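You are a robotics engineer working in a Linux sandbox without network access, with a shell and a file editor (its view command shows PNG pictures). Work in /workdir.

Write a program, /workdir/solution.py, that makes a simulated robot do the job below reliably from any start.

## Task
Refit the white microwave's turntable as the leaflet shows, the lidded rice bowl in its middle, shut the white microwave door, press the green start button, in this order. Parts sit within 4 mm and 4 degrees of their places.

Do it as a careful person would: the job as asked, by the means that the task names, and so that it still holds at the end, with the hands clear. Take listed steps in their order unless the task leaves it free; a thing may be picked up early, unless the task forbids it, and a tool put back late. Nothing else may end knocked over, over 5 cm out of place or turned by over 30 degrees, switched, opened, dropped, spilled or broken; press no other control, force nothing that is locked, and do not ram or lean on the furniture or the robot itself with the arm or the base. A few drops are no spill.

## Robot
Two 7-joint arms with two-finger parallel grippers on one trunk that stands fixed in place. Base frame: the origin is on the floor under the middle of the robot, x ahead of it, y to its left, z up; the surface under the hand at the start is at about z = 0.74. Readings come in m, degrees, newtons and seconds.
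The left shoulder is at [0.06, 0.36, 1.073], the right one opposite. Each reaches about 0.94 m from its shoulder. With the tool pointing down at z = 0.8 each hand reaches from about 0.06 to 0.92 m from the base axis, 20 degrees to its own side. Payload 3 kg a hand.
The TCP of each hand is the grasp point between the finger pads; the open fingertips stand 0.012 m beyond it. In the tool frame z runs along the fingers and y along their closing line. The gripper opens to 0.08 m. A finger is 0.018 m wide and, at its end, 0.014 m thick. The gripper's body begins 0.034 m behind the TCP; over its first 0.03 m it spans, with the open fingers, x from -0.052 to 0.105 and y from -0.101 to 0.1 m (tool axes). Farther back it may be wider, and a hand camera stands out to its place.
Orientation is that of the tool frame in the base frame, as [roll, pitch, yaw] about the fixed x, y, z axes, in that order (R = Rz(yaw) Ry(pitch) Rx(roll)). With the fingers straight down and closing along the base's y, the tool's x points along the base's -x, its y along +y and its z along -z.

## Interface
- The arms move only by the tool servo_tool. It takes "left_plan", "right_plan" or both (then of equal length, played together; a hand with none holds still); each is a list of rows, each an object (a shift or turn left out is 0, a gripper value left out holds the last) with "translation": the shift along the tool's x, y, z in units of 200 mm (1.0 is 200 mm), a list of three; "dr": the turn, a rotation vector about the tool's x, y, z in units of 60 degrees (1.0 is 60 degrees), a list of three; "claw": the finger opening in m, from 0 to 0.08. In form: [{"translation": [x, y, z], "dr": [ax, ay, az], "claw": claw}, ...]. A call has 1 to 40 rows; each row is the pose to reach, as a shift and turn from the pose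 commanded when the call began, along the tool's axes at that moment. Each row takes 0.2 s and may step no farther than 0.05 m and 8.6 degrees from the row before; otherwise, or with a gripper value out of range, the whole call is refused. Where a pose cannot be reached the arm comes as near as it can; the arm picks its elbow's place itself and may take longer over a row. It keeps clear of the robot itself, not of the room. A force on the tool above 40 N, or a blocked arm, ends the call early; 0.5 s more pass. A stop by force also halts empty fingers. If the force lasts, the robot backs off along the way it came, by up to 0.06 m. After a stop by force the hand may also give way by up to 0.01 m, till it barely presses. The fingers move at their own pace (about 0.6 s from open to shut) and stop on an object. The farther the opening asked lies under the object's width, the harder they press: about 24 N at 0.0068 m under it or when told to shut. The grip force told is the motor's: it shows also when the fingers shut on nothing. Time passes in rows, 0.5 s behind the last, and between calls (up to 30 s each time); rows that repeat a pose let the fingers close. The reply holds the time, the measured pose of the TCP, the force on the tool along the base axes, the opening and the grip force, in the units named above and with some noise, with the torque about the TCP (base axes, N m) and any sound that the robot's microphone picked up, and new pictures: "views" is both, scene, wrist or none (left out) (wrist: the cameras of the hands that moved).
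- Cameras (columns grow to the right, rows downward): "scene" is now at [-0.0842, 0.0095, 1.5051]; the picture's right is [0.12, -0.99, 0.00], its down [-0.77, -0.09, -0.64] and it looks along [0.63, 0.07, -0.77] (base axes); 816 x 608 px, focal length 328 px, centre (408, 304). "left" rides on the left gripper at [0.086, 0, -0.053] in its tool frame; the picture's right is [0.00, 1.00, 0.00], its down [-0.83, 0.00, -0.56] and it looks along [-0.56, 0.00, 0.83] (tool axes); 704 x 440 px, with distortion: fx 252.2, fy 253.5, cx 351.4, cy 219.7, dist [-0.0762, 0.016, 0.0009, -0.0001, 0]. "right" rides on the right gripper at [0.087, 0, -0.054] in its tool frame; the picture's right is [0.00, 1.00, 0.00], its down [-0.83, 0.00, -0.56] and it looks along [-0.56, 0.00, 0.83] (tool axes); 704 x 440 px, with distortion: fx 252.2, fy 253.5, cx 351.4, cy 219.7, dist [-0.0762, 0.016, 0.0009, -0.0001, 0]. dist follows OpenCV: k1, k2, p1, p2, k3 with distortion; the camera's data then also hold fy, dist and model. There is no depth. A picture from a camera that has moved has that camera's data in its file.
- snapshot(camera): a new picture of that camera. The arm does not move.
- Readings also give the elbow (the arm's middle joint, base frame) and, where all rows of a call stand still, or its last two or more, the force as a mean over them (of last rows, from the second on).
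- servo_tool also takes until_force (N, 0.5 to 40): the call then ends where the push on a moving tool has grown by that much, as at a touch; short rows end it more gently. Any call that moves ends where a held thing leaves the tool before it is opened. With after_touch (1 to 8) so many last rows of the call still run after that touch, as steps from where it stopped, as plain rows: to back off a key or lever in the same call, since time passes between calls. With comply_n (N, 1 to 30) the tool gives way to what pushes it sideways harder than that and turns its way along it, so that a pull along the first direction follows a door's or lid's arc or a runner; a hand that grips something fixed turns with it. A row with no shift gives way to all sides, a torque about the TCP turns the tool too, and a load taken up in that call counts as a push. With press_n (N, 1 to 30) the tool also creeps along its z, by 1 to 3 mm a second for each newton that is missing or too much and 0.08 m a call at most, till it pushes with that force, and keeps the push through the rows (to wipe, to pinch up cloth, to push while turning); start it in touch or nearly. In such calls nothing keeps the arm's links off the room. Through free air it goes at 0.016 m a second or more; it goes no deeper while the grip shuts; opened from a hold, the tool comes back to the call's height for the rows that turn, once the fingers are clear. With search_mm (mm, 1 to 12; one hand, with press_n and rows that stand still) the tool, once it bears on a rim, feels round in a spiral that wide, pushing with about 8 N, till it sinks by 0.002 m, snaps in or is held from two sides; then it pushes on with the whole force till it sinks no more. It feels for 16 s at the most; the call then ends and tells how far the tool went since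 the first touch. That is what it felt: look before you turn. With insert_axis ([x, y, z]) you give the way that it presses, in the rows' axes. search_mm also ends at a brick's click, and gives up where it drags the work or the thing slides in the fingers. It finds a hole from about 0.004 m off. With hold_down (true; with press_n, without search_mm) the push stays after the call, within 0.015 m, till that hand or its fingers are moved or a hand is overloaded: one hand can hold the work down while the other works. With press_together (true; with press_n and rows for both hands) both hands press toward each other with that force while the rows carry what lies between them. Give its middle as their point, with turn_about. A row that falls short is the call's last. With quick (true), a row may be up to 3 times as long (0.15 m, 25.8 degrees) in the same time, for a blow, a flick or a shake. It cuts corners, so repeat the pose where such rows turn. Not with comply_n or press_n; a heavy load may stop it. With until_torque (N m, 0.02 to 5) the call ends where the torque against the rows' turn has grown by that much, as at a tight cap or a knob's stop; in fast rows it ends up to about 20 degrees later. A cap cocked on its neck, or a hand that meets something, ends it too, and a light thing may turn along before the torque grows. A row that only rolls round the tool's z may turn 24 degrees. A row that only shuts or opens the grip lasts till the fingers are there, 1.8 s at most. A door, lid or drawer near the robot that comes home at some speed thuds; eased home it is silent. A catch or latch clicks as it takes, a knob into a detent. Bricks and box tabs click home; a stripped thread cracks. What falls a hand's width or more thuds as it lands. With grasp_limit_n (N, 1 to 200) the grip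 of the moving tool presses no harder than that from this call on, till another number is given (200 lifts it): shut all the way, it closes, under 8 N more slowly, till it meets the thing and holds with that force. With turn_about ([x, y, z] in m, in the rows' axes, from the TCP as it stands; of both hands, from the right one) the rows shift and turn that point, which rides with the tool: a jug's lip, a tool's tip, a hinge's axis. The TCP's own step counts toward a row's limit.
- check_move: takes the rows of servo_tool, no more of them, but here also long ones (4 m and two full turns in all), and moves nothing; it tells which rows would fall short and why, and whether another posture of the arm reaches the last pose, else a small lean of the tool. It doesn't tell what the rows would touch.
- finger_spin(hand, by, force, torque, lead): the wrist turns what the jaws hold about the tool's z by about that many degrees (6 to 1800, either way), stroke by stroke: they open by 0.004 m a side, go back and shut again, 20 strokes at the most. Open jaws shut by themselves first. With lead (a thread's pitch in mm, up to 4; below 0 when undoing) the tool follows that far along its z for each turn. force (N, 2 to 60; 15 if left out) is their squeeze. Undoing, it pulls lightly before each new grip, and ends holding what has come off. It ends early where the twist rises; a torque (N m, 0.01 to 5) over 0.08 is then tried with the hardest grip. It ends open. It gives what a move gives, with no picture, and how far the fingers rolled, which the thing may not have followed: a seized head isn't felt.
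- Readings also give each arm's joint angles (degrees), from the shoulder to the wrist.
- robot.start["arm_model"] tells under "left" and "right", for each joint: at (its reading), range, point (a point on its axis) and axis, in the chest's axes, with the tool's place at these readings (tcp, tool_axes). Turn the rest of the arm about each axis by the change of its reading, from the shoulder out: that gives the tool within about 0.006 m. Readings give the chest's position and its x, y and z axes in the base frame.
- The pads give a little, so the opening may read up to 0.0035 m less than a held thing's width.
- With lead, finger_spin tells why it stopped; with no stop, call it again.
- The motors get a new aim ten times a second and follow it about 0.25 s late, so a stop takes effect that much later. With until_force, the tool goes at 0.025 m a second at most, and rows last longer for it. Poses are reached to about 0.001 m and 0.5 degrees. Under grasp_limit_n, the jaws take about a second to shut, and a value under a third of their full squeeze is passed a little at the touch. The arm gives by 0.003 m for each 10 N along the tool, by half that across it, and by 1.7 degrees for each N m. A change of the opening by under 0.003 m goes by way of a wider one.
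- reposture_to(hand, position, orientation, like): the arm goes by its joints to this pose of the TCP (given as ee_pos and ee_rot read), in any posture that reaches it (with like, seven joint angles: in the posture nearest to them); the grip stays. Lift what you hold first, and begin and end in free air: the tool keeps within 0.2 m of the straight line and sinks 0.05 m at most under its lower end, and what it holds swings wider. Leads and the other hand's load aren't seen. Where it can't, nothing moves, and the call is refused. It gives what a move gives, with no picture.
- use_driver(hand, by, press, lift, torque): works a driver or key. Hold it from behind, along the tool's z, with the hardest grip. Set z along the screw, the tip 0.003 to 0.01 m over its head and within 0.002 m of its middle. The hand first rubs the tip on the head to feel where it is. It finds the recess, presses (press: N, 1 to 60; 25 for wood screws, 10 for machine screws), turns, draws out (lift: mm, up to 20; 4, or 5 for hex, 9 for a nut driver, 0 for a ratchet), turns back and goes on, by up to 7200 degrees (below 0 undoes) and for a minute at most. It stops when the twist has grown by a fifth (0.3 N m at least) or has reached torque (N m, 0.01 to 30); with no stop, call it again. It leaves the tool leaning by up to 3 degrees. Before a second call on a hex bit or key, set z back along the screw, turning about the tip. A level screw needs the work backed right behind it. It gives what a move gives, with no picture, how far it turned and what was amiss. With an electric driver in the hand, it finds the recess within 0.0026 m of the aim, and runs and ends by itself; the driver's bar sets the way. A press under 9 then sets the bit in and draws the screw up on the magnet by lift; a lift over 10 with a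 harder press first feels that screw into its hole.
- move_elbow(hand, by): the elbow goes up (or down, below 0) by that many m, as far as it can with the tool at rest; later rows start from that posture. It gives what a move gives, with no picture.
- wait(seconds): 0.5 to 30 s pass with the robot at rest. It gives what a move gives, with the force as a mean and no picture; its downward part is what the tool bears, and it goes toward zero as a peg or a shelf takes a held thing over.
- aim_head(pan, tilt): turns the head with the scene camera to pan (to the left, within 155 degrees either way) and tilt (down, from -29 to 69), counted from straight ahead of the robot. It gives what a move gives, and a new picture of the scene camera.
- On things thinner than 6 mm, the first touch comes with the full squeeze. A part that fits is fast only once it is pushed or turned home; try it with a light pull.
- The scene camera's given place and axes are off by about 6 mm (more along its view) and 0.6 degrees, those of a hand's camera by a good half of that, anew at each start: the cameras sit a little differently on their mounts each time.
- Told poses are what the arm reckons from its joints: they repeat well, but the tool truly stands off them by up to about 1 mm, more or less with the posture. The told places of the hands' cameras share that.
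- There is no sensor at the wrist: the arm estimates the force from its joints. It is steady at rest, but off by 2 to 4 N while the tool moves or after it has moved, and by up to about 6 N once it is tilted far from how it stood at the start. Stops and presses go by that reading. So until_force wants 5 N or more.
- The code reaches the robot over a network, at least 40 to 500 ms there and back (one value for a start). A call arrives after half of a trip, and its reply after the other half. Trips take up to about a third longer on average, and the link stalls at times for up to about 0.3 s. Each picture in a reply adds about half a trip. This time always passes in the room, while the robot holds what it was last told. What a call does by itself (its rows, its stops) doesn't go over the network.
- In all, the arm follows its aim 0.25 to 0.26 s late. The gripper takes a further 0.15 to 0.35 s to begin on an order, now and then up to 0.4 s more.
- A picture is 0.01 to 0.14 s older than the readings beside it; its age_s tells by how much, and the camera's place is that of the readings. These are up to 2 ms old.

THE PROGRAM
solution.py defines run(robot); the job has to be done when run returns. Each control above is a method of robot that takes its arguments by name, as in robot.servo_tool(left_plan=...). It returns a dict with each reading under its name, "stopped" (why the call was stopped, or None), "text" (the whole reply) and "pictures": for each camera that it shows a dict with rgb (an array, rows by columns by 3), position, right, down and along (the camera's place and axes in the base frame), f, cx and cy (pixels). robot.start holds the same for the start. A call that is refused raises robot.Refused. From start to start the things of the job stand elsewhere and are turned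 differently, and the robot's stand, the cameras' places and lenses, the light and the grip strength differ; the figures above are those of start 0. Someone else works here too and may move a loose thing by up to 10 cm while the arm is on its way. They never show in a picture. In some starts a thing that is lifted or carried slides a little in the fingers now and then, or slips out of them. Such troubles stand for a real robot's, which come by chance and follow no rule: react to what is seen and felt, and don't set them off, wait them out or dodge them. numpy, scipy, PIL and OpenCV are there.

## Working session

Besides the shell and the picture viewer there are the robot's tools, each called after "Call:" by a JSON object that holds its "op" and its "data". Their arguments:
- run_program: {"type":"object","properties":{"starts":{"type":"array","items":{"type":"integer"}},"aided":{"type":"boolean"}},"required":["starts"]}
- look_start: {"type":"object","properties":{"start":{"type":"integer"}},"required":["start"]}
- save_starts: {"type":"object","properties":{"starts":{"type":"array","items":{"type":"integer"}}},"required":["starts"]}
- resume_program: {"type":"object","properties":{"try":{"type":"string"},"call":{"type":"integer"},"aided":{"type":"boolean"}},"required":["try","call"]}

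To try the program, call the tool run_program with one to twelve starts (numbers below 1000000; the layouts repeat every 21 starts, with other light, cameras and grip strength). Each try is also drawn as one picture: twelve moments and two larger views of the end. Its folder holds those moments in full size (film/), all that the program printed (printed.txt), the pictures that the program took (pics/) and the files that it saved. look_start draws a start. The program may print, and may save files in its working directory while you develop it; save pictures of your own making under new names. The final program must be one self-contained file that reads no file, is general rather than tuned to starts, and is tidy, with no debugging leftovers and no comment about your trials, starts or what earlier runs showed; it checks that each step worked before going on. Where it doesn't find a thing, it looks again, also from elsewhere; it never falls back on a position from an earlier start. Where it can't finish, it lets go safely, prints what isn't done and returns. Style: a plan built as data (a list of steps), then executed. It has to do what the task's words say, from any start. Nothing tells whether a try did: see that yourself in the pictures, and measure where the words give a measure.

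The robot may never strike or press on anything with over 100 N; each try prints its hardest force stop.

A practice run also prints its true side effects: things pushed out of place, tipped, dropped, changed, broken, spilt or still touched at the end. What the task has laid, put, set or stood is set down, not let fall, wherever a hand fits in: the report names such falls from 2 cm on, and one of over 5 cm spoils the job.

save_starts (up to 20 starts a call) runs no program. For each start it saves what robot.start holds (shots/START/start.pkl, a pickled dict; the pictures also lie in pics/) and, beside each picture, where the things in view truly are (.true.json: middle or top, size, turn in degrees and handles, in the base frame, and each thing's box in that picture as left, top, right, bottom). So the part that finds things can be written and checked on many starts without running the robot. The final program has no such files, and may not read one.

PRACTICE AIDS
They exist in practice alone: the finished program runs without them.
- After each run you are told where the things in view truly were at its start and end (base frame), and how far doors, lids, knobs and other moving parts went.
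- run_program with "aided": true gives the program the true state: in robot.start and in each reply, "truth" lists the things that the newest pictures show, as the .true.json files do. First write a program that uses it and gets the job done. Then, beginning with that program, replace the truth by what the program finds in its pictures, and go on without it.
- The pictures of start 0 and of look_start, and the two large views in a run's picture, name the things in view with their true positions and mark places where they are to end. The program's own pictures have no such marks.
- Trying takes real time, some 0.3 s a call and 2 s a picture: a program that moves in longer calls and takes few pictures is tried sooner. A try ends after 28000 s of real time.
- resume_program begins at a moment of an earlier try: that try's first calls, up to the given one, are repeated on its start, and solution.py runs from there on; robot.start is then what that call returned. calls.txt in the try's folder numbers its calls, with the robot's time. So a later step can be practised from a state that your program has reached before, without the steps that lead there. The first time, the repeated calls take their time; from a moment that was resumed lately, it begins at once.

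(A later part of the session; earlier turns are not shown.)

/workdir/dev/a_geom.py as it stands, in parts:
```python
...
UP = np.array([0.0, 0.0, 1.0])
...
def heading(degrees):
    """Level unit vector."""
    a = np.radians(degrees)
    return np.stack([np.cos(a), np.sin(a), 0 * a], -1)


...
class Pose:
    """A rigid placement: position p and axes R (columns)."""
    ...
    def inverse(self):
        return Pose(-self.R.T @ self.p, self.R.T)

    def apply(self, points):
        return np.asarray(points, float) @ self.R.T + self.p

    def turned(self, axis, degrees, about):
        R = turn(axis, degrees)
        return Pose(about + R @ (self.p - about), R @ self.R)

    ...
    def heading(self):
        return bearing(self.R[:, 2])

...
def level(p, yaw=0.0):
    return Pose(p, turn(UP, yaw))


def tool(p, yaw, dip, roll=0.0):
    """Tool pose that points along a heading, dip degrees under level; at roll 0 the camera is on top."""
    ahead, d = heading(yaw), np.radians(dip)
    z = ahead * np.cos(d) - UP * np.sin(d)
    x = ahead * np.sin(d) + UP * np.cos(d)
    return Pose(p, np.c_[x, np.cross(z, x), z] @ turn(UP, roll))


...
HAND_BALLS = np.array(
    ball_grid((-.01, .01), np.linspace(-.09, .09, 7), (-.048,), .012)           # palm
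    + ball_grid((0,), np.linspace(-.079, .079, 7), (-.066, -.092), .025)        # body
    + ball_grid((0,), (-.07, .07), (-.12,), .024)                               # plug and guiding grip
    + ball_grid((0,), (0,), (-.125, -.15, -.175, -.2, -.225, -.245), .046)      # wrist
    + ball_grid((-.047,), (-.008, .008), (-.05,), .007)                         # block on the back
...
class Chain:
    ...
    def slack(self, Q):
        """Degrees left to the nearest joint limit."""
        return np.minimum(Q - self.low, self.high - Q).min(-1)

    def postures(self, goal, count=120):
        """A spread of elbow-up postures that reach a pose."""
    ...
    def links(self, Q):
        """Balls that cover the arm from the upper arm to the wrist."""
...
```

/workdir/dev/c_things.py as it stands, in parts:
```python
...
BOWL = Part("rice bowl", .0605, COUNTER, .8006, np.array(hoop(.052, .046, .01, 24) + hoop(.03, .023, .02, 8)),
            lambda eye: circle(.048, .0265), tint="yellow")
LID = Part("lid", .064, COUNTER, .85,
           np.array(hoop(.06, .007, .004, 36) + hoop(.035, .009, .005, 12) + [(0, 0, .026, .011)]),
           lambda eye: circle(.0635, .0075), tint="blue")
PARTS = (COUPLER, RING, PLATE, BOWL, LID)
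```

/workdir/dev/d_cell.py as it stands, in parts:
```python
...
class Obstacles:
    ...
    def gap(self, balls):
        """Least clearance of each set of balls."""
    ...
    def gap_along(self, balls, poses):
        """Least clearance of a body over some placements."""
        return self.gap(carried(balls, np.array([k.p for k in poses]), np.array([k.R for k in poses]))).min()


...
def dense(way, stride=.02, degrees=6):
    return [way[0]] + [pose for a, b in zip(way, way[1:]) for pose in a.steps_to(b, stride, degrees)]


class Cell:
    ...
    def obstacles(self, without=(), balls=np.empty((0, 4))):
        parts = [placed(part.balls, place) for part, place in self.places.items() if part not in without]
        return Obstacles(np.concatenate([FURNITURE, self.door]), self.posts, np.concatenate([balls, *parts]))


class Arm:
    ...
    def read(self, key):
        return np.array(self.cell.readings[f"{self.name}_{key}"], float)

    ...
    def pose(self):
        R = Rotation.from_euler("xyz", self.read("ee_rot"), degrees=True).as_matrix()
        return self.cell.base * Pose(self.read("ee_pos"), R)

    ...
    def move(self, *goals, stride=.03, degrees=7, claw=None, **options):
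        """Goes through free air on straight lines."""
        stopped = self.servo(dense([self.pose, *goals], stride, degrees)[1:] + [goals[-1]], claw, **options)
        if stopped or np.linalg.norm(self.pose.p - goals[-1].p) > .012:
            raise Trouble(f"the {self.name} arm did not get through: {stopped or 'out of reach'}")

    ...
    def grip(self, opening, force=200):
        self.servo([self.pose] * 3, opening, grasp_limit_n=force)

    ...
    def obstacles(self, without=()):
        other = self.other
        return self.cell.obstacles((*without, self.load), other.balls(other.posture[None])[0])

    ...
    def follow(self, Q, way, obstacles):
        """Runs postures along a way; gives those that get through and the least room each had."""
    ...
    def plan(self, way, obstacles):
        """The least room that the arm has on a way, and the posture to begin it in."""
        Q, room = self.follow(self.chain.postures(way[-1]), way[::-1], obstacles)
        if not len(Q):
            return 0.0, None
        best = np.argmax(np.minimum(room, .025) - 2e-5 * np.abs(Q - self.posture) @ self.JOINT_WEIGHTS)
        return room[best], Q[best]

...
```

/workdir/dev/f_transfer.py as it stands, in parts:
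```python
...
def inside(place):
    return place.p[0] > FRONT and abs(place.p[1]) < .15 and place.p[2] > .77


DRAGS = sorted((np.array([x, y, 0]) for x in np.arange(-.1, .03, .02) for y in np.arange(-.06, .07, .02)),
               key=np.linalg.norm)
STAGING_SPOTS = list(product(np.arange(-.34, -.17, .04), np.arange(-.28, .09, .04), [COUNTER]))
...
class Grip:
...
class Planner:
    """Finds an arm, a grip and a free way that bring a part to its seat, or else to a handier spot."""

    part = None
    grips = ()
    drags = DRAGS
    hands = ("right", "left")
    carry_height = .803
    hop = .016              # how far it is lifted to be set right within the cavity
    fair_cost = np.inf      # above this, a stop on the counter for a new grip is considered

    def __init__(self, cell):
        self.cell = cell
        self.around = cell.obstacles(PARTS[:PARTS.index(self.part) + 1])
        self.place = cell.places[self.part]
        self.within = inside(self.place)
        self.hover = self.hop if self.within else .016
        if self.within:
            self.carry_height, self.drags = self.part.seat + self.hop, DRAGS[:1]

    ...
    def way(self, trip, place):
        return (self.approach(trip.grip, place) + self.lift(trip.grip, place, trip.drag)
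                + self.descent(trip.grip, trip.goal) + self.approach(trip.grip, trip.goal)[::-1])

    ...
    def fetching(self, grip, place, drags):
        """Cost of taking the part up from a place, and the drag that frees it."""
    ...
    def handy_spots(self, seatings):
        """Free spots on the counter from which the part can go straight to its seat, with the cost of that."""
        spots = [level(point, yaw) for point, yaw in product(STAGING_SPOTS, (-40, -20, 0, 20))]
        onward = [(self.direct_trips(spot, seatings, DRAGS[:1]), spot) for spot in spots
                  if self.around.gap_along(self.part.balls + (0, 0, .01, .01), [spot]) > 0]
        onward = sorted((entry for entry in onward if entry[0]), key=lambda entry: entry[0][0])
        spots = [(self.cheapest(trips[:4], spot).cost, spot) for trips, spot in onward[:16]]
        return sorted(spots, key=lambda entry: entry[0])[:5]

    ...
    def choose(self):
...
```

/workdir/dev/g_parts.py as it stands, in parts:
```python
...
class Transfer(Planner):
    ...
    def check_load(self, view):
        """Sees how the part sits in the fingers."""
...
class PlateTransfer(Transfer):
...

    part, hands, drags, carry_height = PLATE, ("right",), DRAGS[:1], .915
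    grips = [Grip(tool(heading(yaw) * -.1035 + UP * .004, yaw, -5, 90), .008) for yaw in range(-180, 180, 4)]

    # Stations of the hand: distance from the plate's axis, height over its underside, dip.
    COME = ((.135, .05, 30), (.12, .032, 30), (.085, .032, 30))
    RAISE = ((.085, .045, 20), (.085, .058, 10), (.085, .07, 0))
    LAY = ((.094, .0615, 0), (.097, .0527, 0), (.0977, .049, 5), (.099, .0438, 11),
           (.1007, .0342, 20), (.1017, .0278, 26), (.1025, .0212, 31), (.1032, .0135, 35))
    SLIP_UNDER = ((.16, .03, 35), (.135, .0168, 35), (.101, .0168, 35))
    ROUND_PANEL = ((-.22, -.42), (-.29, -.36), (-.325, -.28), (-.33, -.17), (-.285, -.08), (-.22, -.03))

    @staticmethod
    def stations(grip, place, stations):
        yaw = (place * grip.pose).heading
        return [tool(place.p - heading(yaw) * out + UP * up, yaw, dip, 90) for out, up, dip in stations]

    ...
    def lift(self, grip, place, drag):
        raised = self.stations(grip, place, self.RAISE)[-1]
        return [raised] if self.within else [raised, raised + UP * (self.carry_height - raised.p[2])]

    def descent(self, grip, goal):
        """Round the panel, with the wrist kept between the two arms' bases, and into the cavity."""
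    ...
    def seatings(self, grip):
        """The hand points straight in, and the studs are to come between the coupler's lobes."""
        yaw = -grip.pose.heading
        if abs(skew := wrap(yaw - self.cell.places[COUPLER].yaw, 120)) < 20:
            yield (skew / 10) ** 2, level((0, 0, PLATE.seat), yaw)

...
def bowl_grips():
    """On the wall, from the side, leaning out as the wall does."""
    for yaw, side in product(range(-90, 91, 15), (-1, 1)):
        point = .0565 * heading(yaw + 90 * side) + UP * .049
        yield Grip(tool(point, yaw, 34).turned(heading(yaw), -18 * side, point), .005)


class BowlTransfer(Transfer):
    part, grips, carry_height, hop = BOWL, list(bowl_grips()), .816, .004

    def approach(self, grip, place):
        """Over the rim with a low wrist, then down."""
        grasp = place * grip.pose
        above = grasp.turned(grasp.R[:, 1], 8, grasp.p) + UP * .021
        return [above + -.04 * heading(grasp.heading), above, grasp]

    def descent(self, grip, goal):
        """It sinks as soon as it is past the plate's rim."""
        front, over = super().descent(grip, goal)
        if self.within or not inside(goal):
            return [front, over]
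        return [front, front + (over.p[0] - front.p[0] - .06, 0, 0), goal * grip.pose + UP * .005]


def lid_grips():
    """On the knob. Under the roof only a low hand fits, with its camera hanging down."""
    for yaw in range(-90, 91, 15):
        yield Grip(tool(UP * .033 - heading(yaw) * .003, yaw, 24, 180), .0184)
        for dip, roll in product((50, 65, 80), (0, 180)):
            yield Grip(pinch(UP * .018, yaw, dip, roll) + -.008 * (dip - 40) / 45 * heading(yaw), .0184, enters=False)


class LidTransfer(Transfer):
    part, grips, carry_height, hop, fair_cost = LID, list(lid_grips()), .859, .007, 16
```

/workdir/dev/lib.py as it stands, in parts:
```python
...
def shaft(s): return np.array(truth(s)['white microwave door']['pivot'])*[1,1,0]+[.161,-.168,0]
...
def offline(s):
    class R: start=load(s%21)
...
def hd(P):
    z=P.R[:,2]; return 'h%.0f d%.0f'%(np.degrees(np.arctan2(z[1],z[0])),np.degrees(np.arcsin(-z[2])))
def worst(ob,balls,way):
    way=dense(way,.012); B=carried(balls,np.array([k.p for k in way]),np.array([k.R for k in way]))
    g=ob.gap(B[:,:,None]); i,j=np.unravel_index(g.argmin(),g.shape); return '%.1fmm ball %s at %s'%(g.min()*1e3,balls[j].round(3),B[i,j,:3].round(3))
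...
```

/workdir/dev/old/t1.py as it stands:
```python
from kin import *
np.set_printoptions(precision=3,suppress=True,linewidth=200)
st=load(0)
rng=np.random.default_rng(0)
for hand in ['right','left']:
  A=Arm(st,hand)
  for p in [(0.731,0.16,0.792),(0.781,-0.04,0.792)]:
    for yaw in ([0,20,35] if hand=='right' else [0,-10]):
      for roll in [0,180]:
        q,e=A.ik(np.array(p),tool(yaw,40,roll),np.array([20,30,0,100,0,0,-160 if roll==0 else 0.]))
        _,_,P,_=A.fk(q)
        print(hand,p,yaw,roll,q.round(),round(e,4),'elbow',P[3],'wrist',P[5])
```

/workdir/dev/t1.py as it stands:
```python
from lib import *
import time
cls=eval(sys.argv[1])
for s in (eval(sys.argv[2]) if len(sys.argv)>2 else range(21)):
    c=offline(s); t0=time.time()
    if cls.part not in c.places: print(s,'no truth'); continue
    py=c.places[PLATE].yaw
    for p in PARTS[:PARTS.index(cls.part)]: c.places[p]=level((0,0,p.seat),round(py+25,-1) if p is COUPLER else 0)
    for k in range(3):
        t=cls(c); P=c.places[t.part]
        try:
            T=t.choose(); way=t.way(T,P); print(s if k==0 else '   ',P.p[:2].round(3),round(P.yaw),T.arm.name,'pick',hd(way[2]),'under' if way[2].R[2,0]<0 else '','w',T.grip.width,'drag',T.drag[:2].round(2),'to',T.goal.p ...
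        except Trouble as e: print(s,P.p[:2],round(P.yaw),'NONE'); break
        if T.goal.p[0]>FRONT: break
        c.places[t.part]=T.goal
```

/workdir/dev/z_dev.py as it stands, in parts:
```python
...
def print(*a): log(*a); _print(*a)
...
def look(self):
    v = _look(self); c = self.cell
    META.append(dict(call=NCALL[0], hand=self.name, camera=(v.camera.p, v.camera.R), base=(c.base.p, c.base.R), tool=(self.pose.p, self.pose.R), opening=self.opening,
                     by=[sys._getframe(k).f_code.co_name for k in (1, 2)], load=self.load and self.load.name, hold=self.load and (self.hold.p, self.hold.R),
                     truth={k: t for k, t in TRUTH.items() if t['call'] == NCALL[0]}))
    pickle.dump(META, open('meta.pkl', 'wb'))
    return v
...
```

View /tmp/a.png

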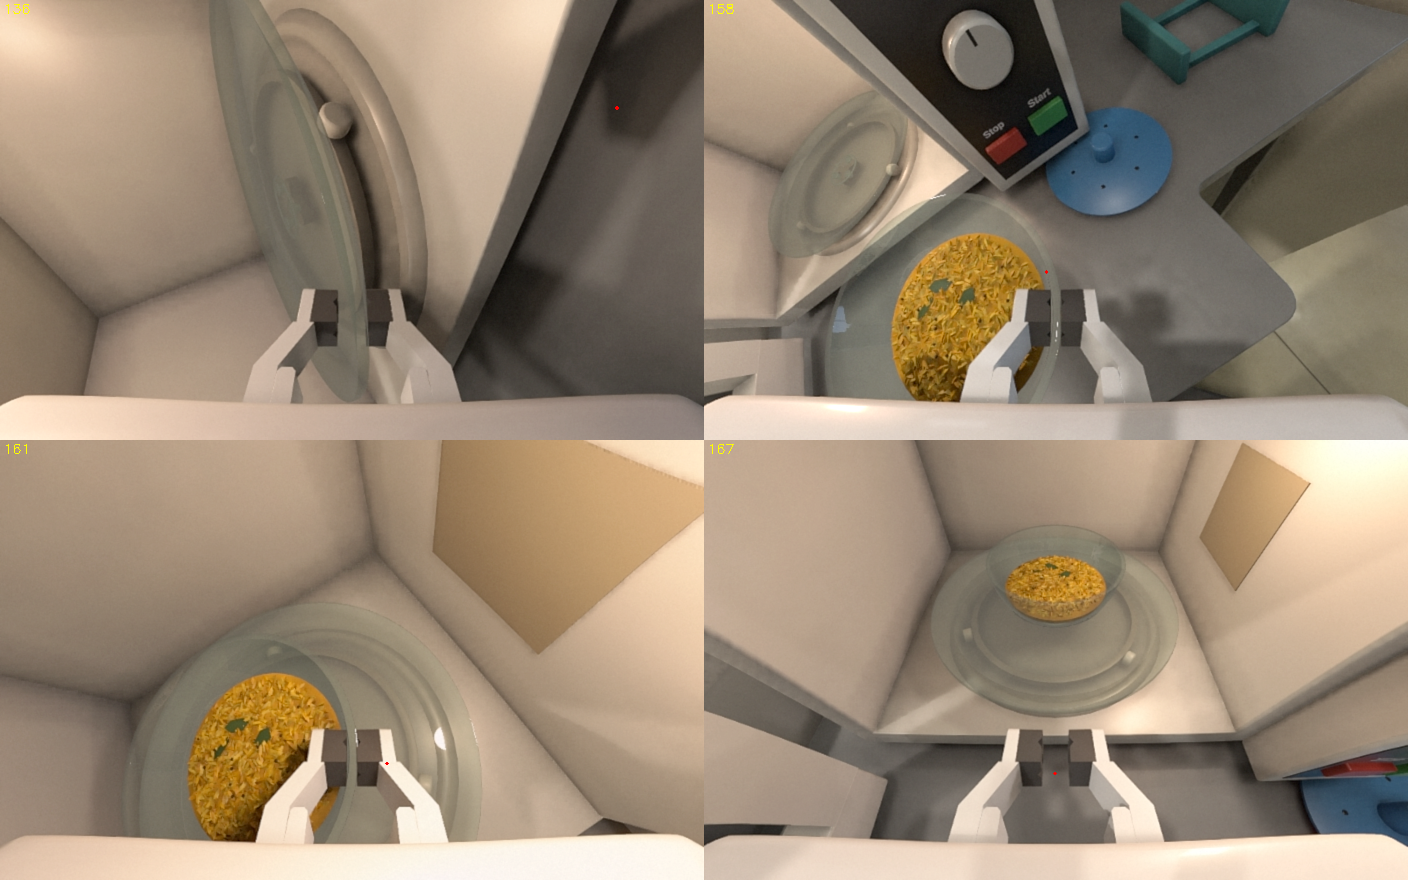

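```bash
cd /workdir/dev; sed -i 's/(.1032, .0135, 35))/(.1032, .0105, 37))/' g_parts.py
cat > /tmp/c5.py <<'EOF'
import sys; sys.path.insert(0,'/workdir/dev')
from lib import *
c=offline(3)
for p in PARTS[:3]: c.places[p]=level((0,0,p.seat))
t=BowlTransfer(c); T=t.choose(); W=t.way(T,t.place)
for a,b in zip(W[5:],W[6:]): print(a.p,hd(a),worst(t.around,HAND_BALLS,[a,b]))
c.places[BOWL]=level((0,0,BOWL.seat))
t=LidTransfer(c)
for dip,z,back in product((18,21,24,27),(.029,.033),(0,.003)):
    g=Grip(tool(UP*z-heading(0)*back,0,dip,180),.0184); S=level((0,0,LID.seat))
    print(dip,z,back,worst(t.around,HAND_BALLS,[S*g.pose]*2),'|',worst(t.around,HAND_BALLS,[S*g.pose+UP*.008]*2))
EOF
python3 /tmp/c5.py
```

```text
[-0.3173 -0.1829  0.865 ] h-18 d32 70.5mm ball [ 0.    -0.079 -0.092  0.025] at [-0.303  0.041  0.938]
[-0.2667 -0.0489  0.865 ] h-18 d32 7.7mm ball [ 0.103 -0.008 -0.067  0.008] at [-0.125 -0.076  0.984]
[-0.0882 -0.0489  0.865 ] h-18 d32 7.7mm ball [ 0.103 -0.008 -0.067  0.008] at [-0.102 -0.076  0.984]
[-0.0282 -0.0489  0.8546] h-18 d32 18.1mm ball [ 0.103 -0.008 -0.067  0.008] at [-0.042 -0.076  0.974]
[-0.0282 -0.0489  0.8496] h-18 d32 2.9mm ball [ 0.103 -0.008 -0.067  0.008] at [-0.056 -0.067  0.989]
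[-0.0282 -0.0489  0.8706] h-21 d25 2.9mm ball [ 0.103 -0.008 -0.067  0.008] at [-0.056 -0.067  0.989]
18 0.029 0 11.7mm ball [ 0.103 -0.008 -0.067  0.008] at [-0.096 -0.008  0.802] | 19.7mm ball [ 0.103 -0.008 -0.067  0.008] at [-0.096 -0.008  0.81 ]
18 0.029 0.003 11.7mm ball [ 0.103 -0.008 -0.067  0.008] at [-0.099 -0.008  0.802] | 19.7mm ball [ 0.103 -0.008 -0.067  0.008] at [-0.099 -0.008  0.81 ]
18 0.033 0 15.7mm ball [ 0.103 -0.008 -0.067  0.008] at [-0.096 -0.008  0.806] | 17.7mm ball [ 0.     0.    -0.15   0.046] at [-0.143  0.     0.937]
18 0.033 0.003 15.7mm ball [ 0.103 -0.008 -0.067  0.008] at [-0.099 -0.008  0.806] | 18.3mm ball [ 0.     0.    -0.15   0.046] at [-0.146  0.     0.937]
21 0.029 0 16.8mm ball [ 0.092  0.    -0.066  0.018] at [-0.095 -0.     0.817] | 13.8mm ball [ 0.     0.    -0.175  0.046] at [-0.163  0.     0.95 ]
21 0.029 0.003 16.8mm ball [ 0.092  0.    -0.066  0.018] at [-0.098 -0.     0.817] | 14.5mm ball [ 0.     0.    -0.15   0.046] at [-0.143  0.     0.941]
21 0.033 0 17.2mm ball [ 0.     0.    -0.175  0.046] at [-0.163  0.     0.946] | 10.0mm ball [ 0.     0.    -0.15   0.046] at [-0.14   0.     0.945]
21 0.033 0.003 18.4mm ball [ 0.     0.    -0.15   0.046] at [-0.143  0.     0.937] | 10.5mm ball [ 0.     0.    -0.15   0.046] at [-0.143  0.     0.945]
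24 0.029 0 11.6mm ball [ 0.     0.    -0.175  0.046] at [-0.16  0.    0.95] | 4.8mm ball [ 0.     0.    -0.175  0.046] at [-0.16   0.     0.958]
24 0.029 0.003 13.1mm ball [ 0.     0.    -0.175  0.046] at [-0.163  0.     0.95 ] | 6.6mm ball [ 0.     0.    -0.175  0.046] at [-0.163  0.     0.958]
24 0.033 0 8.2mm ball [ 0.     0.    -0.175  0.046] at [-0.16   0.     0.954] | 1.6mm ball [ 0.     0.    -0.175  0.046] at [-0.16   0.     0.962]
24 0.033 0.003 9.8mm ball [ 0.     0.    -0.175  0.046] at [-0.163  0.     0.954] | 2.8mm ball [ 0.     0.    -0.15   0.046] at [-0.14   0.     0.952]
27 0.029 0 2.5mm ball [ 0.     0.    -0.175  0.046] at [-0.156  0.     0.958] | -4.2mm ball [ 0.     0.    -0.175  0.046] at [-0.156  0.     0.966]
27 0.029 0.003 4.1mm ball [ 0.     0.    -0.175  0.046] at [-0.159  0.     0.958] | -2.3mm ball [ 0.     0.    -0.175  0.046] at [-0.159  0.     0.966]
27 0.033 0 -0.9mm ball [ 0.     0.    -0.175  0.046] at [-0.156  0.     0.962] | -7.3mm ball [ 0.     0.    -0.175  0.046] at [-0.156  0.     0.97 ]
27 0.033 0.003 0.8mm ball [ 0.     0.    -0.175  0.046] at [-0.159  0.     0.962] | -5.3mm ball [ 0.     0.    -0.175  0.046] at [-0.159  0.     0.97 ]
```

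```bash
cd /workdir/dev; python3 - <<'EOF'
s=open('f_transfer.py').read()
s=s.replace("""    hop = .016              # how far it is lifted to be set right within the cavity
""","""    hover = .016            # how far over its seat it arrives
    hop = .016              # how far it is lifted to be set right within the cavity
""").replace("""        self.hover = self.hop if self.within else .016
        if self.within:
            self.carry_height, self.drags = self.part.seat + self.hop, DRAGS[:1]""","""        if self.within:
            self.hover, self.carry_height, self.drags = self.hop, self.part.seat + self.hop, DRAGS[:1]""")
s=s.replace("product(STAGING_SPOTS, (-40, -20, 0, 20))]","product(STAGING_SPOTS, (-40, -20, 0, 20) if self.part.marks else [0])]")
open('f_transfer.py','w').write(s)
s=open('g_parts.py').read()
s=s.replace("part, grips, carry_height, hop = BOWL, list(bowl_grips()), .816, .004","part, grips, carry_height, hover, hop = BOWL, list(bowl_grips()), .816, .006, .004")
s=s.replace("goal * grip.pose + UP * .005]","over]").replace("+ UP * .049\n        yield Grip(tool(point, yaw, 34)","+ UP * .049\n        yield Grip(tool(point, yaw, 32)").replace("grasp.turned(grasp.R[:, 1], 8, grasp.p) + UP * .021","grasp.turned(grasp.R[:, 1], 14, grasp.p) + UP * .02")
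s=s.replace("yaw, 24, 180), .0184)","yaw, 22.5, 180), .0184)")
s=s.replace("""    part, grips, carry_height, hop, fair_cost = LID, list(lid_grips()), .859, .007, 16
""","""    part, grips, carry_height, hover, hop, fair_cost = LID, list(lid_grips()), .865, .008, .008, 16

    def approach(self, grip, place):
        """In the cavity the camera has to hop over the plate's rim."""
        grasp = place * grip.pose
        back = -heading(grasp.heading)
        hopping = [grasp + (back * .04 + UP * .014), grasp + (back * .008 + UP * .009), grasp]
        return hopping if inside(place) else super().approach(grip, place)
""")
open('g_parts.py','w').write(s)
EOF
timeout 500 python3 t1.py LidTransfer '[3,11,15]'
```

```text
3 [-0.192 -0.275] -7 NONE
11 [-0.229 -0.275] 6 NONE
15 [-0.179 -0.298] 14 NONE  File "<stdin>", line 19
    """In the cavity the camera has to hop over the plate's rim."""
                                                         ^
SyntaxError: unterminated string literal (detected at line 19)
```

```bash
cd /workdir/dev; cat > rep.py <<'EOF'
#!/usr/bin/env python3
"""stdin: blocks '@@ file' / old / '==>' / new"""
import sys,re
for block in re.split(r'^@@ ',sys.stdin.read(),flags=re.M)[1:]:
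    f,rest=block.split('\n',1); old,new=re.split(r'^==>\n',rest,flags=re.M); old,new=old[:-1],new[:-1]
    f='/workdir/dev/'+f.strip(); s=open(f).read()
    if s.count(old)!=1: print('FAILED',s.count(old),f,old[:70]); continue
    open(f,'w').write(s.replace(old,new) if new else s.replace(old+'\n','') if old+'\n' in s else s.replace(old,''))
EOF
chmod +x rep.py; ./rep.py <<'EOF'
@@ f_transfer.py
    hop = .016 
==>
    hover = .016            # how far over its seat it arrives
    hop = .016 
@@ f_transfer.py
        self.hover = self.hop if self.within else .016
        if self.within:
            self.carry_height, self.drags = self.part.seat + self.hop, DRAGS[:1]
==>
        if self.within:
            self.hover, self.carry_height, self.drags = self.hop, self.part.seat + self.hop, DRAGS[:1]
@@ f_transfer.py
product(STAGING_SPOTS, (-40, -20, 0, 20))]
==>
product(STAGING_SPOTS, (-40, -20, 0, 20) if self.part.marks else [0])]
@@ g_parts.py
part, grips, carry_height, hop = BOWL, list(bowl_grips()), .816, .004
==>
part, grips, carry_height, hover, hop = BOWL, list(bowl_grips()), .816, .006, .004
@@ g_parts.py
goal * grip.pose + UP * .005]
==>
over]
@@ g_parts.py
tool(point, yaw, 34)
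==>
tool(point, yaw, 32)
@@ g_parts.py
grasp.turned(grasp.R[:, 1], 8, grasp.p) + UP * .021
==>
grasp.turned(grasp.R[:, 1], 14, grasp.p) + UP * .02
@@ g_parts.py
yaw, 24, 180), .0184)
==>
yaw, 22.5, 180), .0184)
@@ g_parts.py
    part, grips, carry_height, hop, fair_cost = LID, list(lid_grips()), .859, .007, 16
==>
    part, grips, carry_height, hover, hop, fair_cost = LID, list(lid_grips()), .865, .008, .008, 16

    def approach(self, grip, place):
        """In the cavity the camera has to hop over the plate's rim."""
        grasp = place * grip.pose
        back = -heading(grasp.heading)
        hopping = [grasp + (back * .04 + UP * .014), grasp + (back * .008 + UP * .009), grasp]
        return hopping if inside(place) else super().approach(grip, place)
EOF
timeout 500 python3 t1.py LidTransfer '[3,11,15]'
```

```text
3 [-0.192 -0.275] -7 NONE
11 [-0.229 -0.275] 6 right pick h-24 d50  w 0.0184 drag [-0.02  0.  ] to [-0.34 -0.28] 0 h-30 d50 cost 7.4 [0.025] gap 23.2 35.9 7s
    [-0.34 -0.28] 0 left pick h-30 d22 under w 0.0184 drag [0. 0.] to [0. 0.] 40 h10 d22 cost 5.4 [0.007] gap 18.8 6.3 10s
15 [-0.179 -0.298] 14 NONE
```

```bash
cd /workdir/dev; cat > t5.py <<'EOF'
from lib import *
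cls=eval(sys.argv[1])
for s in eval(sys.argv[2]):
    c=offline(s)
    for p in PARTS[:PARTS.index(cls.part)]: c.places[p]=level((0,0,p.seat))
    t=cls(c); P=t.place; print(s,P.p)
    F=sorted(((*t.fetching(g,P,t.drags),g) for g in t.grips),key=lambda f:f[0])
    for cost,drag,g in F[:8]:
        if cost<np.inf:
            w=t.approach(g,P)+t.lift(g,P,drag); print('  fetch %.1f'%cost,drag,hd(P*g.pose),'under' if (P*g.pose).R[2,0]<0 else '',[round(float(a.plan(w,t.around)[0]),3) for a in c.arms])
    if len(sys.argv)>3:
        g=[g for g in t.grips if g.enters and abs(g.pose.heading)<1][0]
        print('  seats',[(round(S.yaw),round(float(k),1),[round(1e3*float(a.plan(t.descent(g,S),t.around)[0])) for a in c.arms]) for k,S in t.seatings(g)])
EOF
python3 t5.py LidTransfer '[3,15,0]' 1
```

```text
3 [-0.192 -0.275  0.74 ]
  fetch 3.0 [-0.04 -0.02  0.  ] h-7 d50 under [0.028, 0.037]
  fetch 3.0 [-0.04 -0.02  0.  ] h8 d50 under [0.028, 0.037]
  fetch 3.0 [-0.04 -0.02  0.  ] h23 d50 under [0.03, 0.026]
  fetch 3.0 [-0.04 -0.02  0.  ] h38 d50 under [0.034, 0.025]
  fetch 3.0 [-0.04 -0.02  0.  ] h53 d50 under [0.026, 0.026]
  fetch 5.4 [-0.04 -0.02  0.  ] h53 d65 under [0.027, 0.025]
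  fetch 6.2 [-0.04 -0.02  0.  ] h68 d50 under [0.0, 0.035]
  fetch 6.7 [-0.04 -0.02  0.  ] h68 d65 under [0.025, 0.033]
  seats [(-10, 3.0, [0, 22]), (0, 2.5, [0, 19]), (10, 3.0, [22, 24]), (20, 5.9, [14, 18])]
15 [-0.179 -0.298  0.74 ]
  fetch 3.0 [-0.04 -0.02  0.  ] h-1 d50 under [0.028, 0.028]
  fetch 3.0 [-0.04 -0.02  0.  ] h14 d50 under [0.05, 0.02]
  fetch 3.0 [-0.04 -0.02  0.  ] h29 d50 under [0.05, 0.026]
  fetch 3.0 [-0.04 -0.02  0.  ] h44 d50 under [0.036, 0.038]
  fetch 3.0 [-0.04 -0.02  0.  ] h59 d50 under [0.022, 0.034]
  fetch 3.0 [-0.04 -0.02  0.  ] h74 d50 under [0.0, 0.024]
  fetch 3.0 [-0.04 -0.02  0.  ] h89 d50 under [0.0, 0.014]
  fetch 3.1 [-0.04 -0.02  0.  ] h104 d50 under [0.0, 0.005]
  seats [(-10, 3.0, [0, 0]), (0, 2.5, [0, 0]), (10, 3.0, [0, 6]), (20, 5.9, [0, 0])]
0 [-0.206 -0.272  0.74 ]
  fetch 0.4 [-0.04  0.    0.  ] h-10 d65 under [0.05, 0.05]
  fetch 0.4 [-0.04  0.    0.  ] h35 d65 under [0.031, 0.033]
  fetch 0.4 [-0.04  0.    0.  ] h50 d65 under [0.05, 0.027]
  fetch 0.5 [-0.04  0.    0.  ] h65 d65 under [0.041, 0.027]
  fetch 0.5 [-0.04  0.    0.  ] h5 d65 under [0.036, 0.033]
  fetch 0.5 [-0.04  0.    0.  ] h20 d65 under [0.027, 0.024]
  fetch 2.7 [-0.04  0.    0.  ] h-25 d50 under [0.027, 0.05]
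  fetch 2.7 [-0.04  0.    0.  ] h-10 d50 under [0.051, 0.026]
  seats [(-10, 3.0, [0, 13]), (0, 2.5, [0, 3]), (10, 3.0, [6, 0]), (20, 5.9, [0, 9])]
```

```bash
cd /workdir/dev; cat > /tmp/c6.py <<'EOF'
import sys; sys.path.insert(0,'/workdir/dev')
from lib import *
c=offline(3); print(c.right.chain.low,c.right.chain.high)
for s in (15,0,8,3,11):
    c=offline(s); c.places={}; ob=c.obstacles()
    print(s,shaft(s)[:2])
    for a in c.arms:
        for name,p in (('seat',(0,0,.885)),('gate',(-.24,0,.9))):
            row=[]
            for h in (-20,-10,0,10,20):
                Q=a.chain.postures(tool(p,h,22.5,180),400)
                if not len(Q): row.append('none'); continue
                m=np.minimum(ob.gap(a.chain.links(Q)),.002*(a.chain.slack(Q)+1)); k=m.argmax(); row.append('%d%s'%(m[k]*1e3,Q[k].round().astype(int).tolist() if h in(-10,10) else ''))
            print('  ',a.name,name,*row)
EOF
python3 /tmp/c6.py
```

```text
[-164.  -99. -164.    6. -164.  -33. -209.] [164.  99. 164. 174. 164. 179. 119.]
15 [0.681 0.11 ]
   left seat none -19[53, 33, -30, 115, -161, 29, -176] 5 26[91, 78, -69, 125, 2, -21, 81] 41
   left gate 10 34[131, 40, -81, 152, -148, 27, -155] 33 26[130, 37, -81, 151, -103, 25, -190] 13
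   right seat 30 30[94, 83, -70, 94, 6, 12, 83] 34 34[86, 75, -54, 96, 38, -17, 32] 22
   right gate 3 9[-6, 95, 83, 127, -158, 127, 111] 12 20[115, 40, -60, 125, -103, 24, -200] 58
0 [0.731 0.16 ]
   left seat none none -1 17[-101, -77, 113, 119, 2, -25, 75] 43
   left gate none 11[109, 16, -75, 153, -156, 41, -174] 44 57[119, 43, -80, 146, -124, 21, -173] 39
   right seat 25 27[-99, -86, 111, 70, 2, 22, 85] 28 25[-100, -87, 117, 76, 39, -4, 40] 32
   right gate 21 16[118, 66, -67, 112, -26, 24, 111] 12 29[114, 84, -79, 89, -148, -19, -123] 52
8 [0.731 0.06 ]
   left seat none 11[91, 94, -76, 98, 156, 19, -66] 14 42[84, 79, -63, 108, 30, -11, 53] 37
   left gate 12 34[119, 45, -73, 138, -148, 22, -155] 32 20[123, 58, -80, 138, -91, 7, -194] 11
   right seat 31 32[86, 83, -69, 93, 6, 6, 80] 37 24[76, 73, -52, 96, 22, -22, 41] 18
   right gate 7 17[-16, 91, 82, 131, -156, 119, 111] 19 54[114, 47, -67, 124, -120, 15, -181] 50
3 [0.781 0.11 ]
   left seat none 5[81, 92, -75, 93, 159, 23, -74] 11 37[73, 78, -63, 104, 13, -15, 63] 37
   left gate none 20[-82, -28, 117, 139, -155, 33, -167] 49 51[113, 66, -78, 129, -129, 1, -154] 31
   right seat 26 26[73, 84, -66, 68, -4, 18, 86] 29 32[-110, -84, 123, 72, 35, -8, 35] 26
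   right gate 30 28[-64, -72, 109, 117, -16, 13, 103] 28 55[110, 72, -76, 102, -124, -6, -160] 56
11 [ 0.781 -0.04 ]
   left seat 18 18[73, 87, -62, 65, 129, -2, -54] 25 30[77, 84, -68, 84, 5, 6, 78] 31
   left gate 21 44[109, 58, -69, 116, -138, 8, -157] 40 18[118, 73, -74, 129, -18, 3, 105] 23
   right seat 33 37[77, 81, -67, 97, 6, -6, 75] 30 7[79, 90, -72, 81, 152, 12, -69] 10
   right gate 18 26[115, 87, -87, 120, -107, -19, -162] 58 48[87, 25, -48, 133, -141, 33, -184] 18
```

```bash
cd /workdir/dev; cat > /tmp/c7.py <<'EOF'
import sys; sys.path.insert(0,'/workdir/dev')
from lib import *
for s in eval(sys.argv[1]):
    c=offline(s); c.places={}; ob=c.obstacles()
    print(s,shaft(s)[:2])
    for a in c.arms:
        res=[]
        for h in (-10,0,10,20):
            S=tool((0,0,.885),h,22.5,180); Q0=a.chain.postures(S,300)
            for hg in (h-25,h-12,h,h+12,h+25):
                G=tool((-.24,0,.9),hg,22.5,180)
                if ob.gap_along(HAND_BALLS,dense([S,G]))<.003: continue
                Q1,r1=a.follow(Q0,[S,G],ob)
                if not len(Q1) or r1.max()<.006: continue
                k=np.argsort(-r1)[:6]
                for (x,y),hp in product([(-.32,y) for y in (-.28,-.18,-.08,.02)],range(-45,61,15)):
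                    P=tool((x,y,.773),hp,22.5,180); way=[G,P+UP*.05,P,P+(P.R[:,2]*-.035+UP*.02)]
                    if ob.gap_along(HAND_BALLS,dense(way))<.005: continue
                    Q,r=a.follow(Q1[k],way,ob)
                    if len(Q): res.append((round(1e3*min(r.max(),r1.max())),h,hg,y,hp,Q[r.argmax()].round().astype(int).tolist()))
        res.sort(reverse=True); print('  ',a.name,len(res),res[:2],[r[:5] for r in res if r[1]==r[2]][:3])
EOF
python3 /tmp/c7.py '[15,0,8]' > /tmp/o1 & python3 /tmp/c7.py '[3,5,16,11]'; wait; cat /tmp/o1
```

```text
3 [0.781 0.11 ]
   left 6 [(4, 0, 12, -0.28, -15, [122, 90, -60, 93, 153, -14, -55]), (3, 0, 25, -0.28, -15, [122, 89, -59, 94, 147, -14, -50])] [(0, 0, 0, -0.08, 15)]
   right 0 [] []
5 [0.781 0.06 ]
   left 14 [(12, 20, 32, -0.28, 15, [-65, -77, 122, 93, -15, 41, 113]), (12, 0, 12, -0.28, -15, [110, 84, -48, 81, 129, -26, -43])] [(8, 20, 20, -0.28, 15), (8, 0, 0, -0.18, 0), (8, 0, 0, -0.28, -15)]
   right 1 [(1, 10, 10, -0.18, -15, [112, 68, -37, 136, 96, -30, 14])] [(1, 10, 10, -0.18, -15)]
16 [0.781 0.01 ]
   left 28 [(23, 20, 45, -0.28, 15, [111, 83, -60, 78, -7, 49, 107]), (19, 20, 32, -0.28, 15, [110, 82, -58, 78, -11, 49, 109])] [(14, 20, 20, -0.28, 15), (12, 20, 20, -0.28, 0), (7, 20, 20, -0.28, -15)]
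   right 1 [(2, 10, -2, -0.08, -15, [110, 68, -37, 124, 112, -33, -7])] []
11 [ 0.781 -0.04 ]
   left 26 [(21, 20, 32, -0.28, -15, [-65, -84, 115, 92, -20, 10, 109]), (19, 20, 45, -0.28, -15, [-66, -84, 116, 92, -21, 10, 110])] [(18, 20, 20, -0.28, -15), (15, 10, 10, -0.28, -15), (13, 10, 10, -0.18, 15)]
   right 0 [] []
15 [0.681 0.11 ]
   left 0 [] []
   right 0 [] []
0 [0.731 0.16 ]
   left 0 [] []
   right 1 [(4, -10, -10, 0.02, 15, [0, 85, 68, 126, -160, 101, 117])] [(4, -10, -10, 0.02, 15)]
8 [0.731 0.06 ]
   left 0 [] []
   right 0 [] []
```

```bash
cd /workdir/dev; python3 - <<'EOF'
s=open('g_parts.py').read()
s=s[:s.index('def lid_grips():')]+'''def knob_grip(lid, yaw, dip):
    """Tool pose on the lid's knob, with the camera hanging down."""
    return tool(lid.apply(UP * .028), yaw, dip, 180) * Pose((-.005, 0, -.008))


class LidTransfer(Transfer):
    """The hand has to be steep at the counter and low under the roof, so the knob pivots in a light grip."""

    part, carry_height, hover, hop = LID, .875, .008, .008
    grips = [Grip(knob_grip(Pose((0, 0, 0)), yaw, dip), .0184) for yaw in range(-90, 91, 15) for dip in (47, 22)]

    def hinged(self, grip, place, share):
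        """Tool pose with the lid's near edge on the bowl's rim, and this share of the pivoting still to come."""
        yaw = (place * grip.pose).heading
        edge = place.p - .058 * heading(yaw) + UP * .0056
        return knob_grip(place.turned(heading(yaw - 90), share * (grip.pose.dip - 18), edge), yaw, 22 - 4 * share)

    def approach(self, grip, place):
        """In the cavity the camera has to hop over the plate's rim."""
        grasp = self.hinged(grip, place, 0) if inside(place) else place * grip.pose
        steps = ((.04, .014), (.008, .009)) if inside(place) else ((.03, .06), (.012, .025))
        return [grasp + (UP * up - heading(grasp.heading) * back) for back, up in steps] + [grasp]

    def fetching(self, grip, place, drags):
        return super().fetching(grip, place, drags) if inside(place) == (grip.pose.dip < 30) else (np.inf, None)

    def descent(self, grip, goal):
        over = self.hinged(grip, goal, 1) + UP * self.hover
        way = [tool((x, over.p[1], .912), over.heading, dip, 180) for x, dip in ((-.245, 47), (-.14, 40), (-.07, 25))]
        return [*way * (not self.within), over, over]

    def seat(self, goal):
        arm, grip = self.arm, self.held
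        self.check_load(arm.look())
        arm.grip(0, 3)
        arm.move(*[self.hinged(grip, goal, share) for share in (1, .75, .5, .25, 0)], stride=.002, degrees=1)
        arm.hold = arm.pose.inverse() * goal
        self.check_load(arm.look())
'''
open('g_parts.py','w').write(s)
EOF
./rep.py <<'EOF'
@@ a_geom.py
    @property
    def tilt(self):
==>
    @property
    def dip(self):
        return self.tilt - 90

    @property
    def tilt(self):
@@ z_dev.py
np.degrees(np.arcsin(-z[2]))
==>
P.dip
EOF
python3 t1.py LidTransfer 'range(0,11)' > /tmp/o1 & timeout 500 python3 t1.py LidTransfer 'range(11,21)' > /tmp/o2; wait; cat /tmp/o1 /tmp/o2 | sed 's/under w 0.0184//; s/to .0. 0..//'
```

```text
0 [-0.206 -0.272] 5 NONE
1 [-0.187 -0.272] -3 NONE
2 [-0.228 -0.273] 6 NONE
3 [-0.192 -0.275] -7 NONE
4 [-0.217 -0.276] -3 NONE
5 [-0.223 -0.271] -8 NONE
6 [-0.236 -0.276] 8 NONE
7 [-0.225 -0.267] 0 NONE
8 [-0.223 -0.28 ] -4 NONE
9 [-0.236 -0.262] 0 NONE
10 [-0.223 -0.282] -10 NONE
11 [-0.229 -0.275] 6 NONE
12 [-0.232 -0.289] -3 NONE
13 [-0.203 -0.287] -6 NONE
14 [-0.223 -0.28 ] 2 NONE
15 [-0.179 -0.298] 14 NONE
16 [-0.198 -0.272] -5 NONE
17 [-0.171 -0.288] -4 NONE
18 [-0.187 -0.277] 7 NONE
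19 [-0.202 -0.272] -1 NONE
20 [-0.208 -0.287] 0 NONE
```

```bash
cd /workdir/dev; python3 t5.py LidTransfer '[3]' 1; cat > /tmp/c5.py <<'EOF'
import sys; sys.path.insert(0,'/workdir/dev')
from lib import *
c=offline(3)
for p in PARTS[:4]: c.places[p]=level((0,0,p.seat))
t=LidTransfer(c); g=t.grips[12]; S=level((0,0,LID.seat)); print(hd(g.pose))
W=t.descent(g,S)+[t.hinged(g,S,k) for k in (1,.75,.5,.25,0)]+t.approach(g,S)[::-1]
for a,b in zip(W,W[1:]): print(a.p,hd(a),worst(t.around,HAND_BALLS,[a,b]))
EOF
python3 /tmp/c5.py
```

```text
3 [-0.192 -0.275  0.74 ]
  fetch 3.8 [-0.04 -0.02  0.  ] h-7 d47 under [0.028, 0.05]
  fetch 3.8 [-0.04 -0.02  0.  ] h8 d47 under [0.05, 0.026]
  fetch 3.8 [-0.04 -0.02  0.  ] h23 d47 under [0.05, 0.026]
  fetch 3.8 [-0.04 -0.02  0.  ] h38 d47 under [0.045, 0.034]
  fetch 3.8 [-0.04 -0.02  0.  ] h53 d47 under [0.028, 0.027]
  fetch 6.8 [-0.04 -0.02  0.  ] h-22 d47 under [0.025, 0.032]
  seats []
h0 d47
[-0.245 -0.     0.912] h0 d47 19.2mm ball [-0.047 -0.008 -0.05   0.007] at [-0.148 -0.008  0.98 ]
[-0.14  -0.     0.912] h0 d40 -2.3mm ball [-0.04   0.    -0.088  0.017] at [-0.133  0.     0.985]
[-0.07  -0.     0.912] h0 d25 -2.3mm ball [-0.04   0.    -0.088  0.017] at [-0.133  0.     0.985]
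[-0.0242 -0.      0.9185] h0 d18 -1.5mm ball [ 0.     0.    -0.125  0.046] at [-0.143 -0.     0.957]
[-0.0242 -0.      0.9185] h0 d18 -1.5mm ball [ 0.     0.    -0.125  0.046] at [-0.143 -0.     0.957]
[-0.0242 -0.      0.9105] h0 d18 6.2mm ball [ 0.     0.    -0.125  0.046] at [-0.143 -0.     0.949]
[-0.0184 -0.      0.9052] h0 d19 8.4mm ball [ 0.     0.    -0.125  0.046] at [-0.137 -0.     0.946]
[-0.0133  0.      0.8992] h0 d20 8.6mm ball [ 0.     0.    -0.15   0.046] at [-0.154  0.     0.951]
[-0.009   0.      0.8927] h0 d21 10.5mm ball [ 0.     0.    -0.15   0.046] at [-0.149  0.     0.946]
[-0.0055  0.      0.8856] h0 d22 13.7mm ball [ 0.     0.    -0.15   0.046] at [-0.145  0.     0.942]
[-0.0055  0.      0.8856] h0 d22 7.7mm ball [ 0.     0.    -0.15   0.046] at [-0.153  0.     0.951]
[-0.0135  0.      0.8946] h0 d22 7.7mm ball [ 0.     0.    -0.15   0.046] at [-0.153  0.     0.951]
```

```bash
cd /workdir/dev; ./rep.py <<'EOF'
@@ g_parts.py
        yaw = (place * grip.pose).heading
        edge = place.p - .058 * heading(yaw) + UP * .0056
        return knob_grip(place.turned(heading(yaw - 90), share * (grip.pose.dip - 18), edge), yaw, 22 - 4 * share)
==>
        yaw, left = (place * grip.pose).heading, share * (grip.pose.dip - 22)
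        edge = place.p - .058 * heading(yaw) + UP * .0056
        return knob_grip(place.turned(heading(yaw - 90), 1.3 * left, edge), yaw, 22 - .3 * left)
@@ g_parts.py
(x, over.p[1], .912), over.heading, dip, 180) for x, dip in ((-.245, 47), (-.14, 40), (-.07, 25))]
==>
(x, over.p[1], .906), over.heading, dip, 180) for x, dip in ((-.245, 47), (-.14, 35), (-.07, 22))]
@@ g_parts.py
LID, .875, .008, .008
==>
LID, .869, .005, .008
EOF
python3 /tmp/c5.py | cut -c1-48;  python3 t1.py LidTransfer 'range(0,11)' > /tmp/o1 & timeout 500 python3 t1.py LidTransfer 'range(11,21)' > /tmp/o2; wait; cat /tmp/o1 /tmp/o2 | sed 's/under w 0.0184//; s/to .0. 0..//'
```

```text
h0 d47
[-0.245 -0.     0.906] h0 d47 28.3mm ball [-0.04
[-0.14  -0.     0.906] h0 d35 7.6mm ball [-0.04 
[-0.07  -0.     0.906] h0 d22 4.7mm ball [-0.04 
[-0.0276 -0.      0.9175] h0 d15 4.7mm ball [-0.
[-0.0276 -0.      0.9175] h0 d15 4.7mm ball [-0.
[-0.0276 -0.      0.9125] h0 d15 9.7mm ball [-0.
[-0.0207 -0.      0.907 ] h0 d16 12.6mm ball [ 0
[-0.0146  0.      0.9006] h0 d18 12.3mm ball [ 0
[-0.0095  0.      0.8934] h0 d20 12.3mm ball [ 0
[-0.0055  0.      0.8856] h0 d22 13.7mm ball [ 0
[-0.0055  0.      0.8856] h0 d22 7.7mm ball [ 0.
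[-0.0135  0.      0.8946] h0 d22 7.7mm ball [ 0.
0 [-0.206 -0.272] 5 NONE
1 [-0.187 -0.272] -3 NONE
2 [-0.228 -0.273] 6 right pick h-9 d47  drag [-0.02  0.  ]  0 h-15 d22 cost 10.2 [0.01] gap 4.6 4.7 2s
3 [-0.192 -0.275] -7 NONE
4 [-0.217 -0.276] -3 NONE
5 [-0.223 -0.271] -8 NONE
6 [-0.236 -0.276] 8 right pick h-37 d47  drag [-0.02  0.  ]  40 h-5 d22 cost 6.9 [0.024] gap 4.6 4.7 3s
7 [-0.225 -0.267] 0 NONE
8 [-0.223 -0.28 ] -4 NONE
9 [-0.236 -0.262] 0 right pick h-30 d47  drag [-0.02  0.  ]  30 h-0 d22 cost 6.8 [0.023] gap 4.6 4.7 2s
10 [-0.223 -0.282] -10 NONE
11 [-0.229 -0.275] 6 right pick h-39 d47  drag [-0.02  0.  ]  40 h-5 d22 cost 8.5 [0.027] gap 4.6 4.7 3s
12 [-0.232 -0.289] -3 left pick h42 d47  drag [-0.02  0.  ]  -30 h15 d22 cost 6.0 [0.022] gap 19.1 4.7 3s
13 [-0.203 -0.287] -6 NONE
14 [-0.223 -0.28 ] 2 NONE
15 [-0.179 -0.298] 14 NONE
16 [-0.198 -0.272] -5 NONE
17 [-0.171 -0.288] -4 NONE
18 [-0.187 -0.277] 7 NONE
19 [-0.202 -0.272] -1 NONE
20 [-0.208 -0.287] 0 NONE
```

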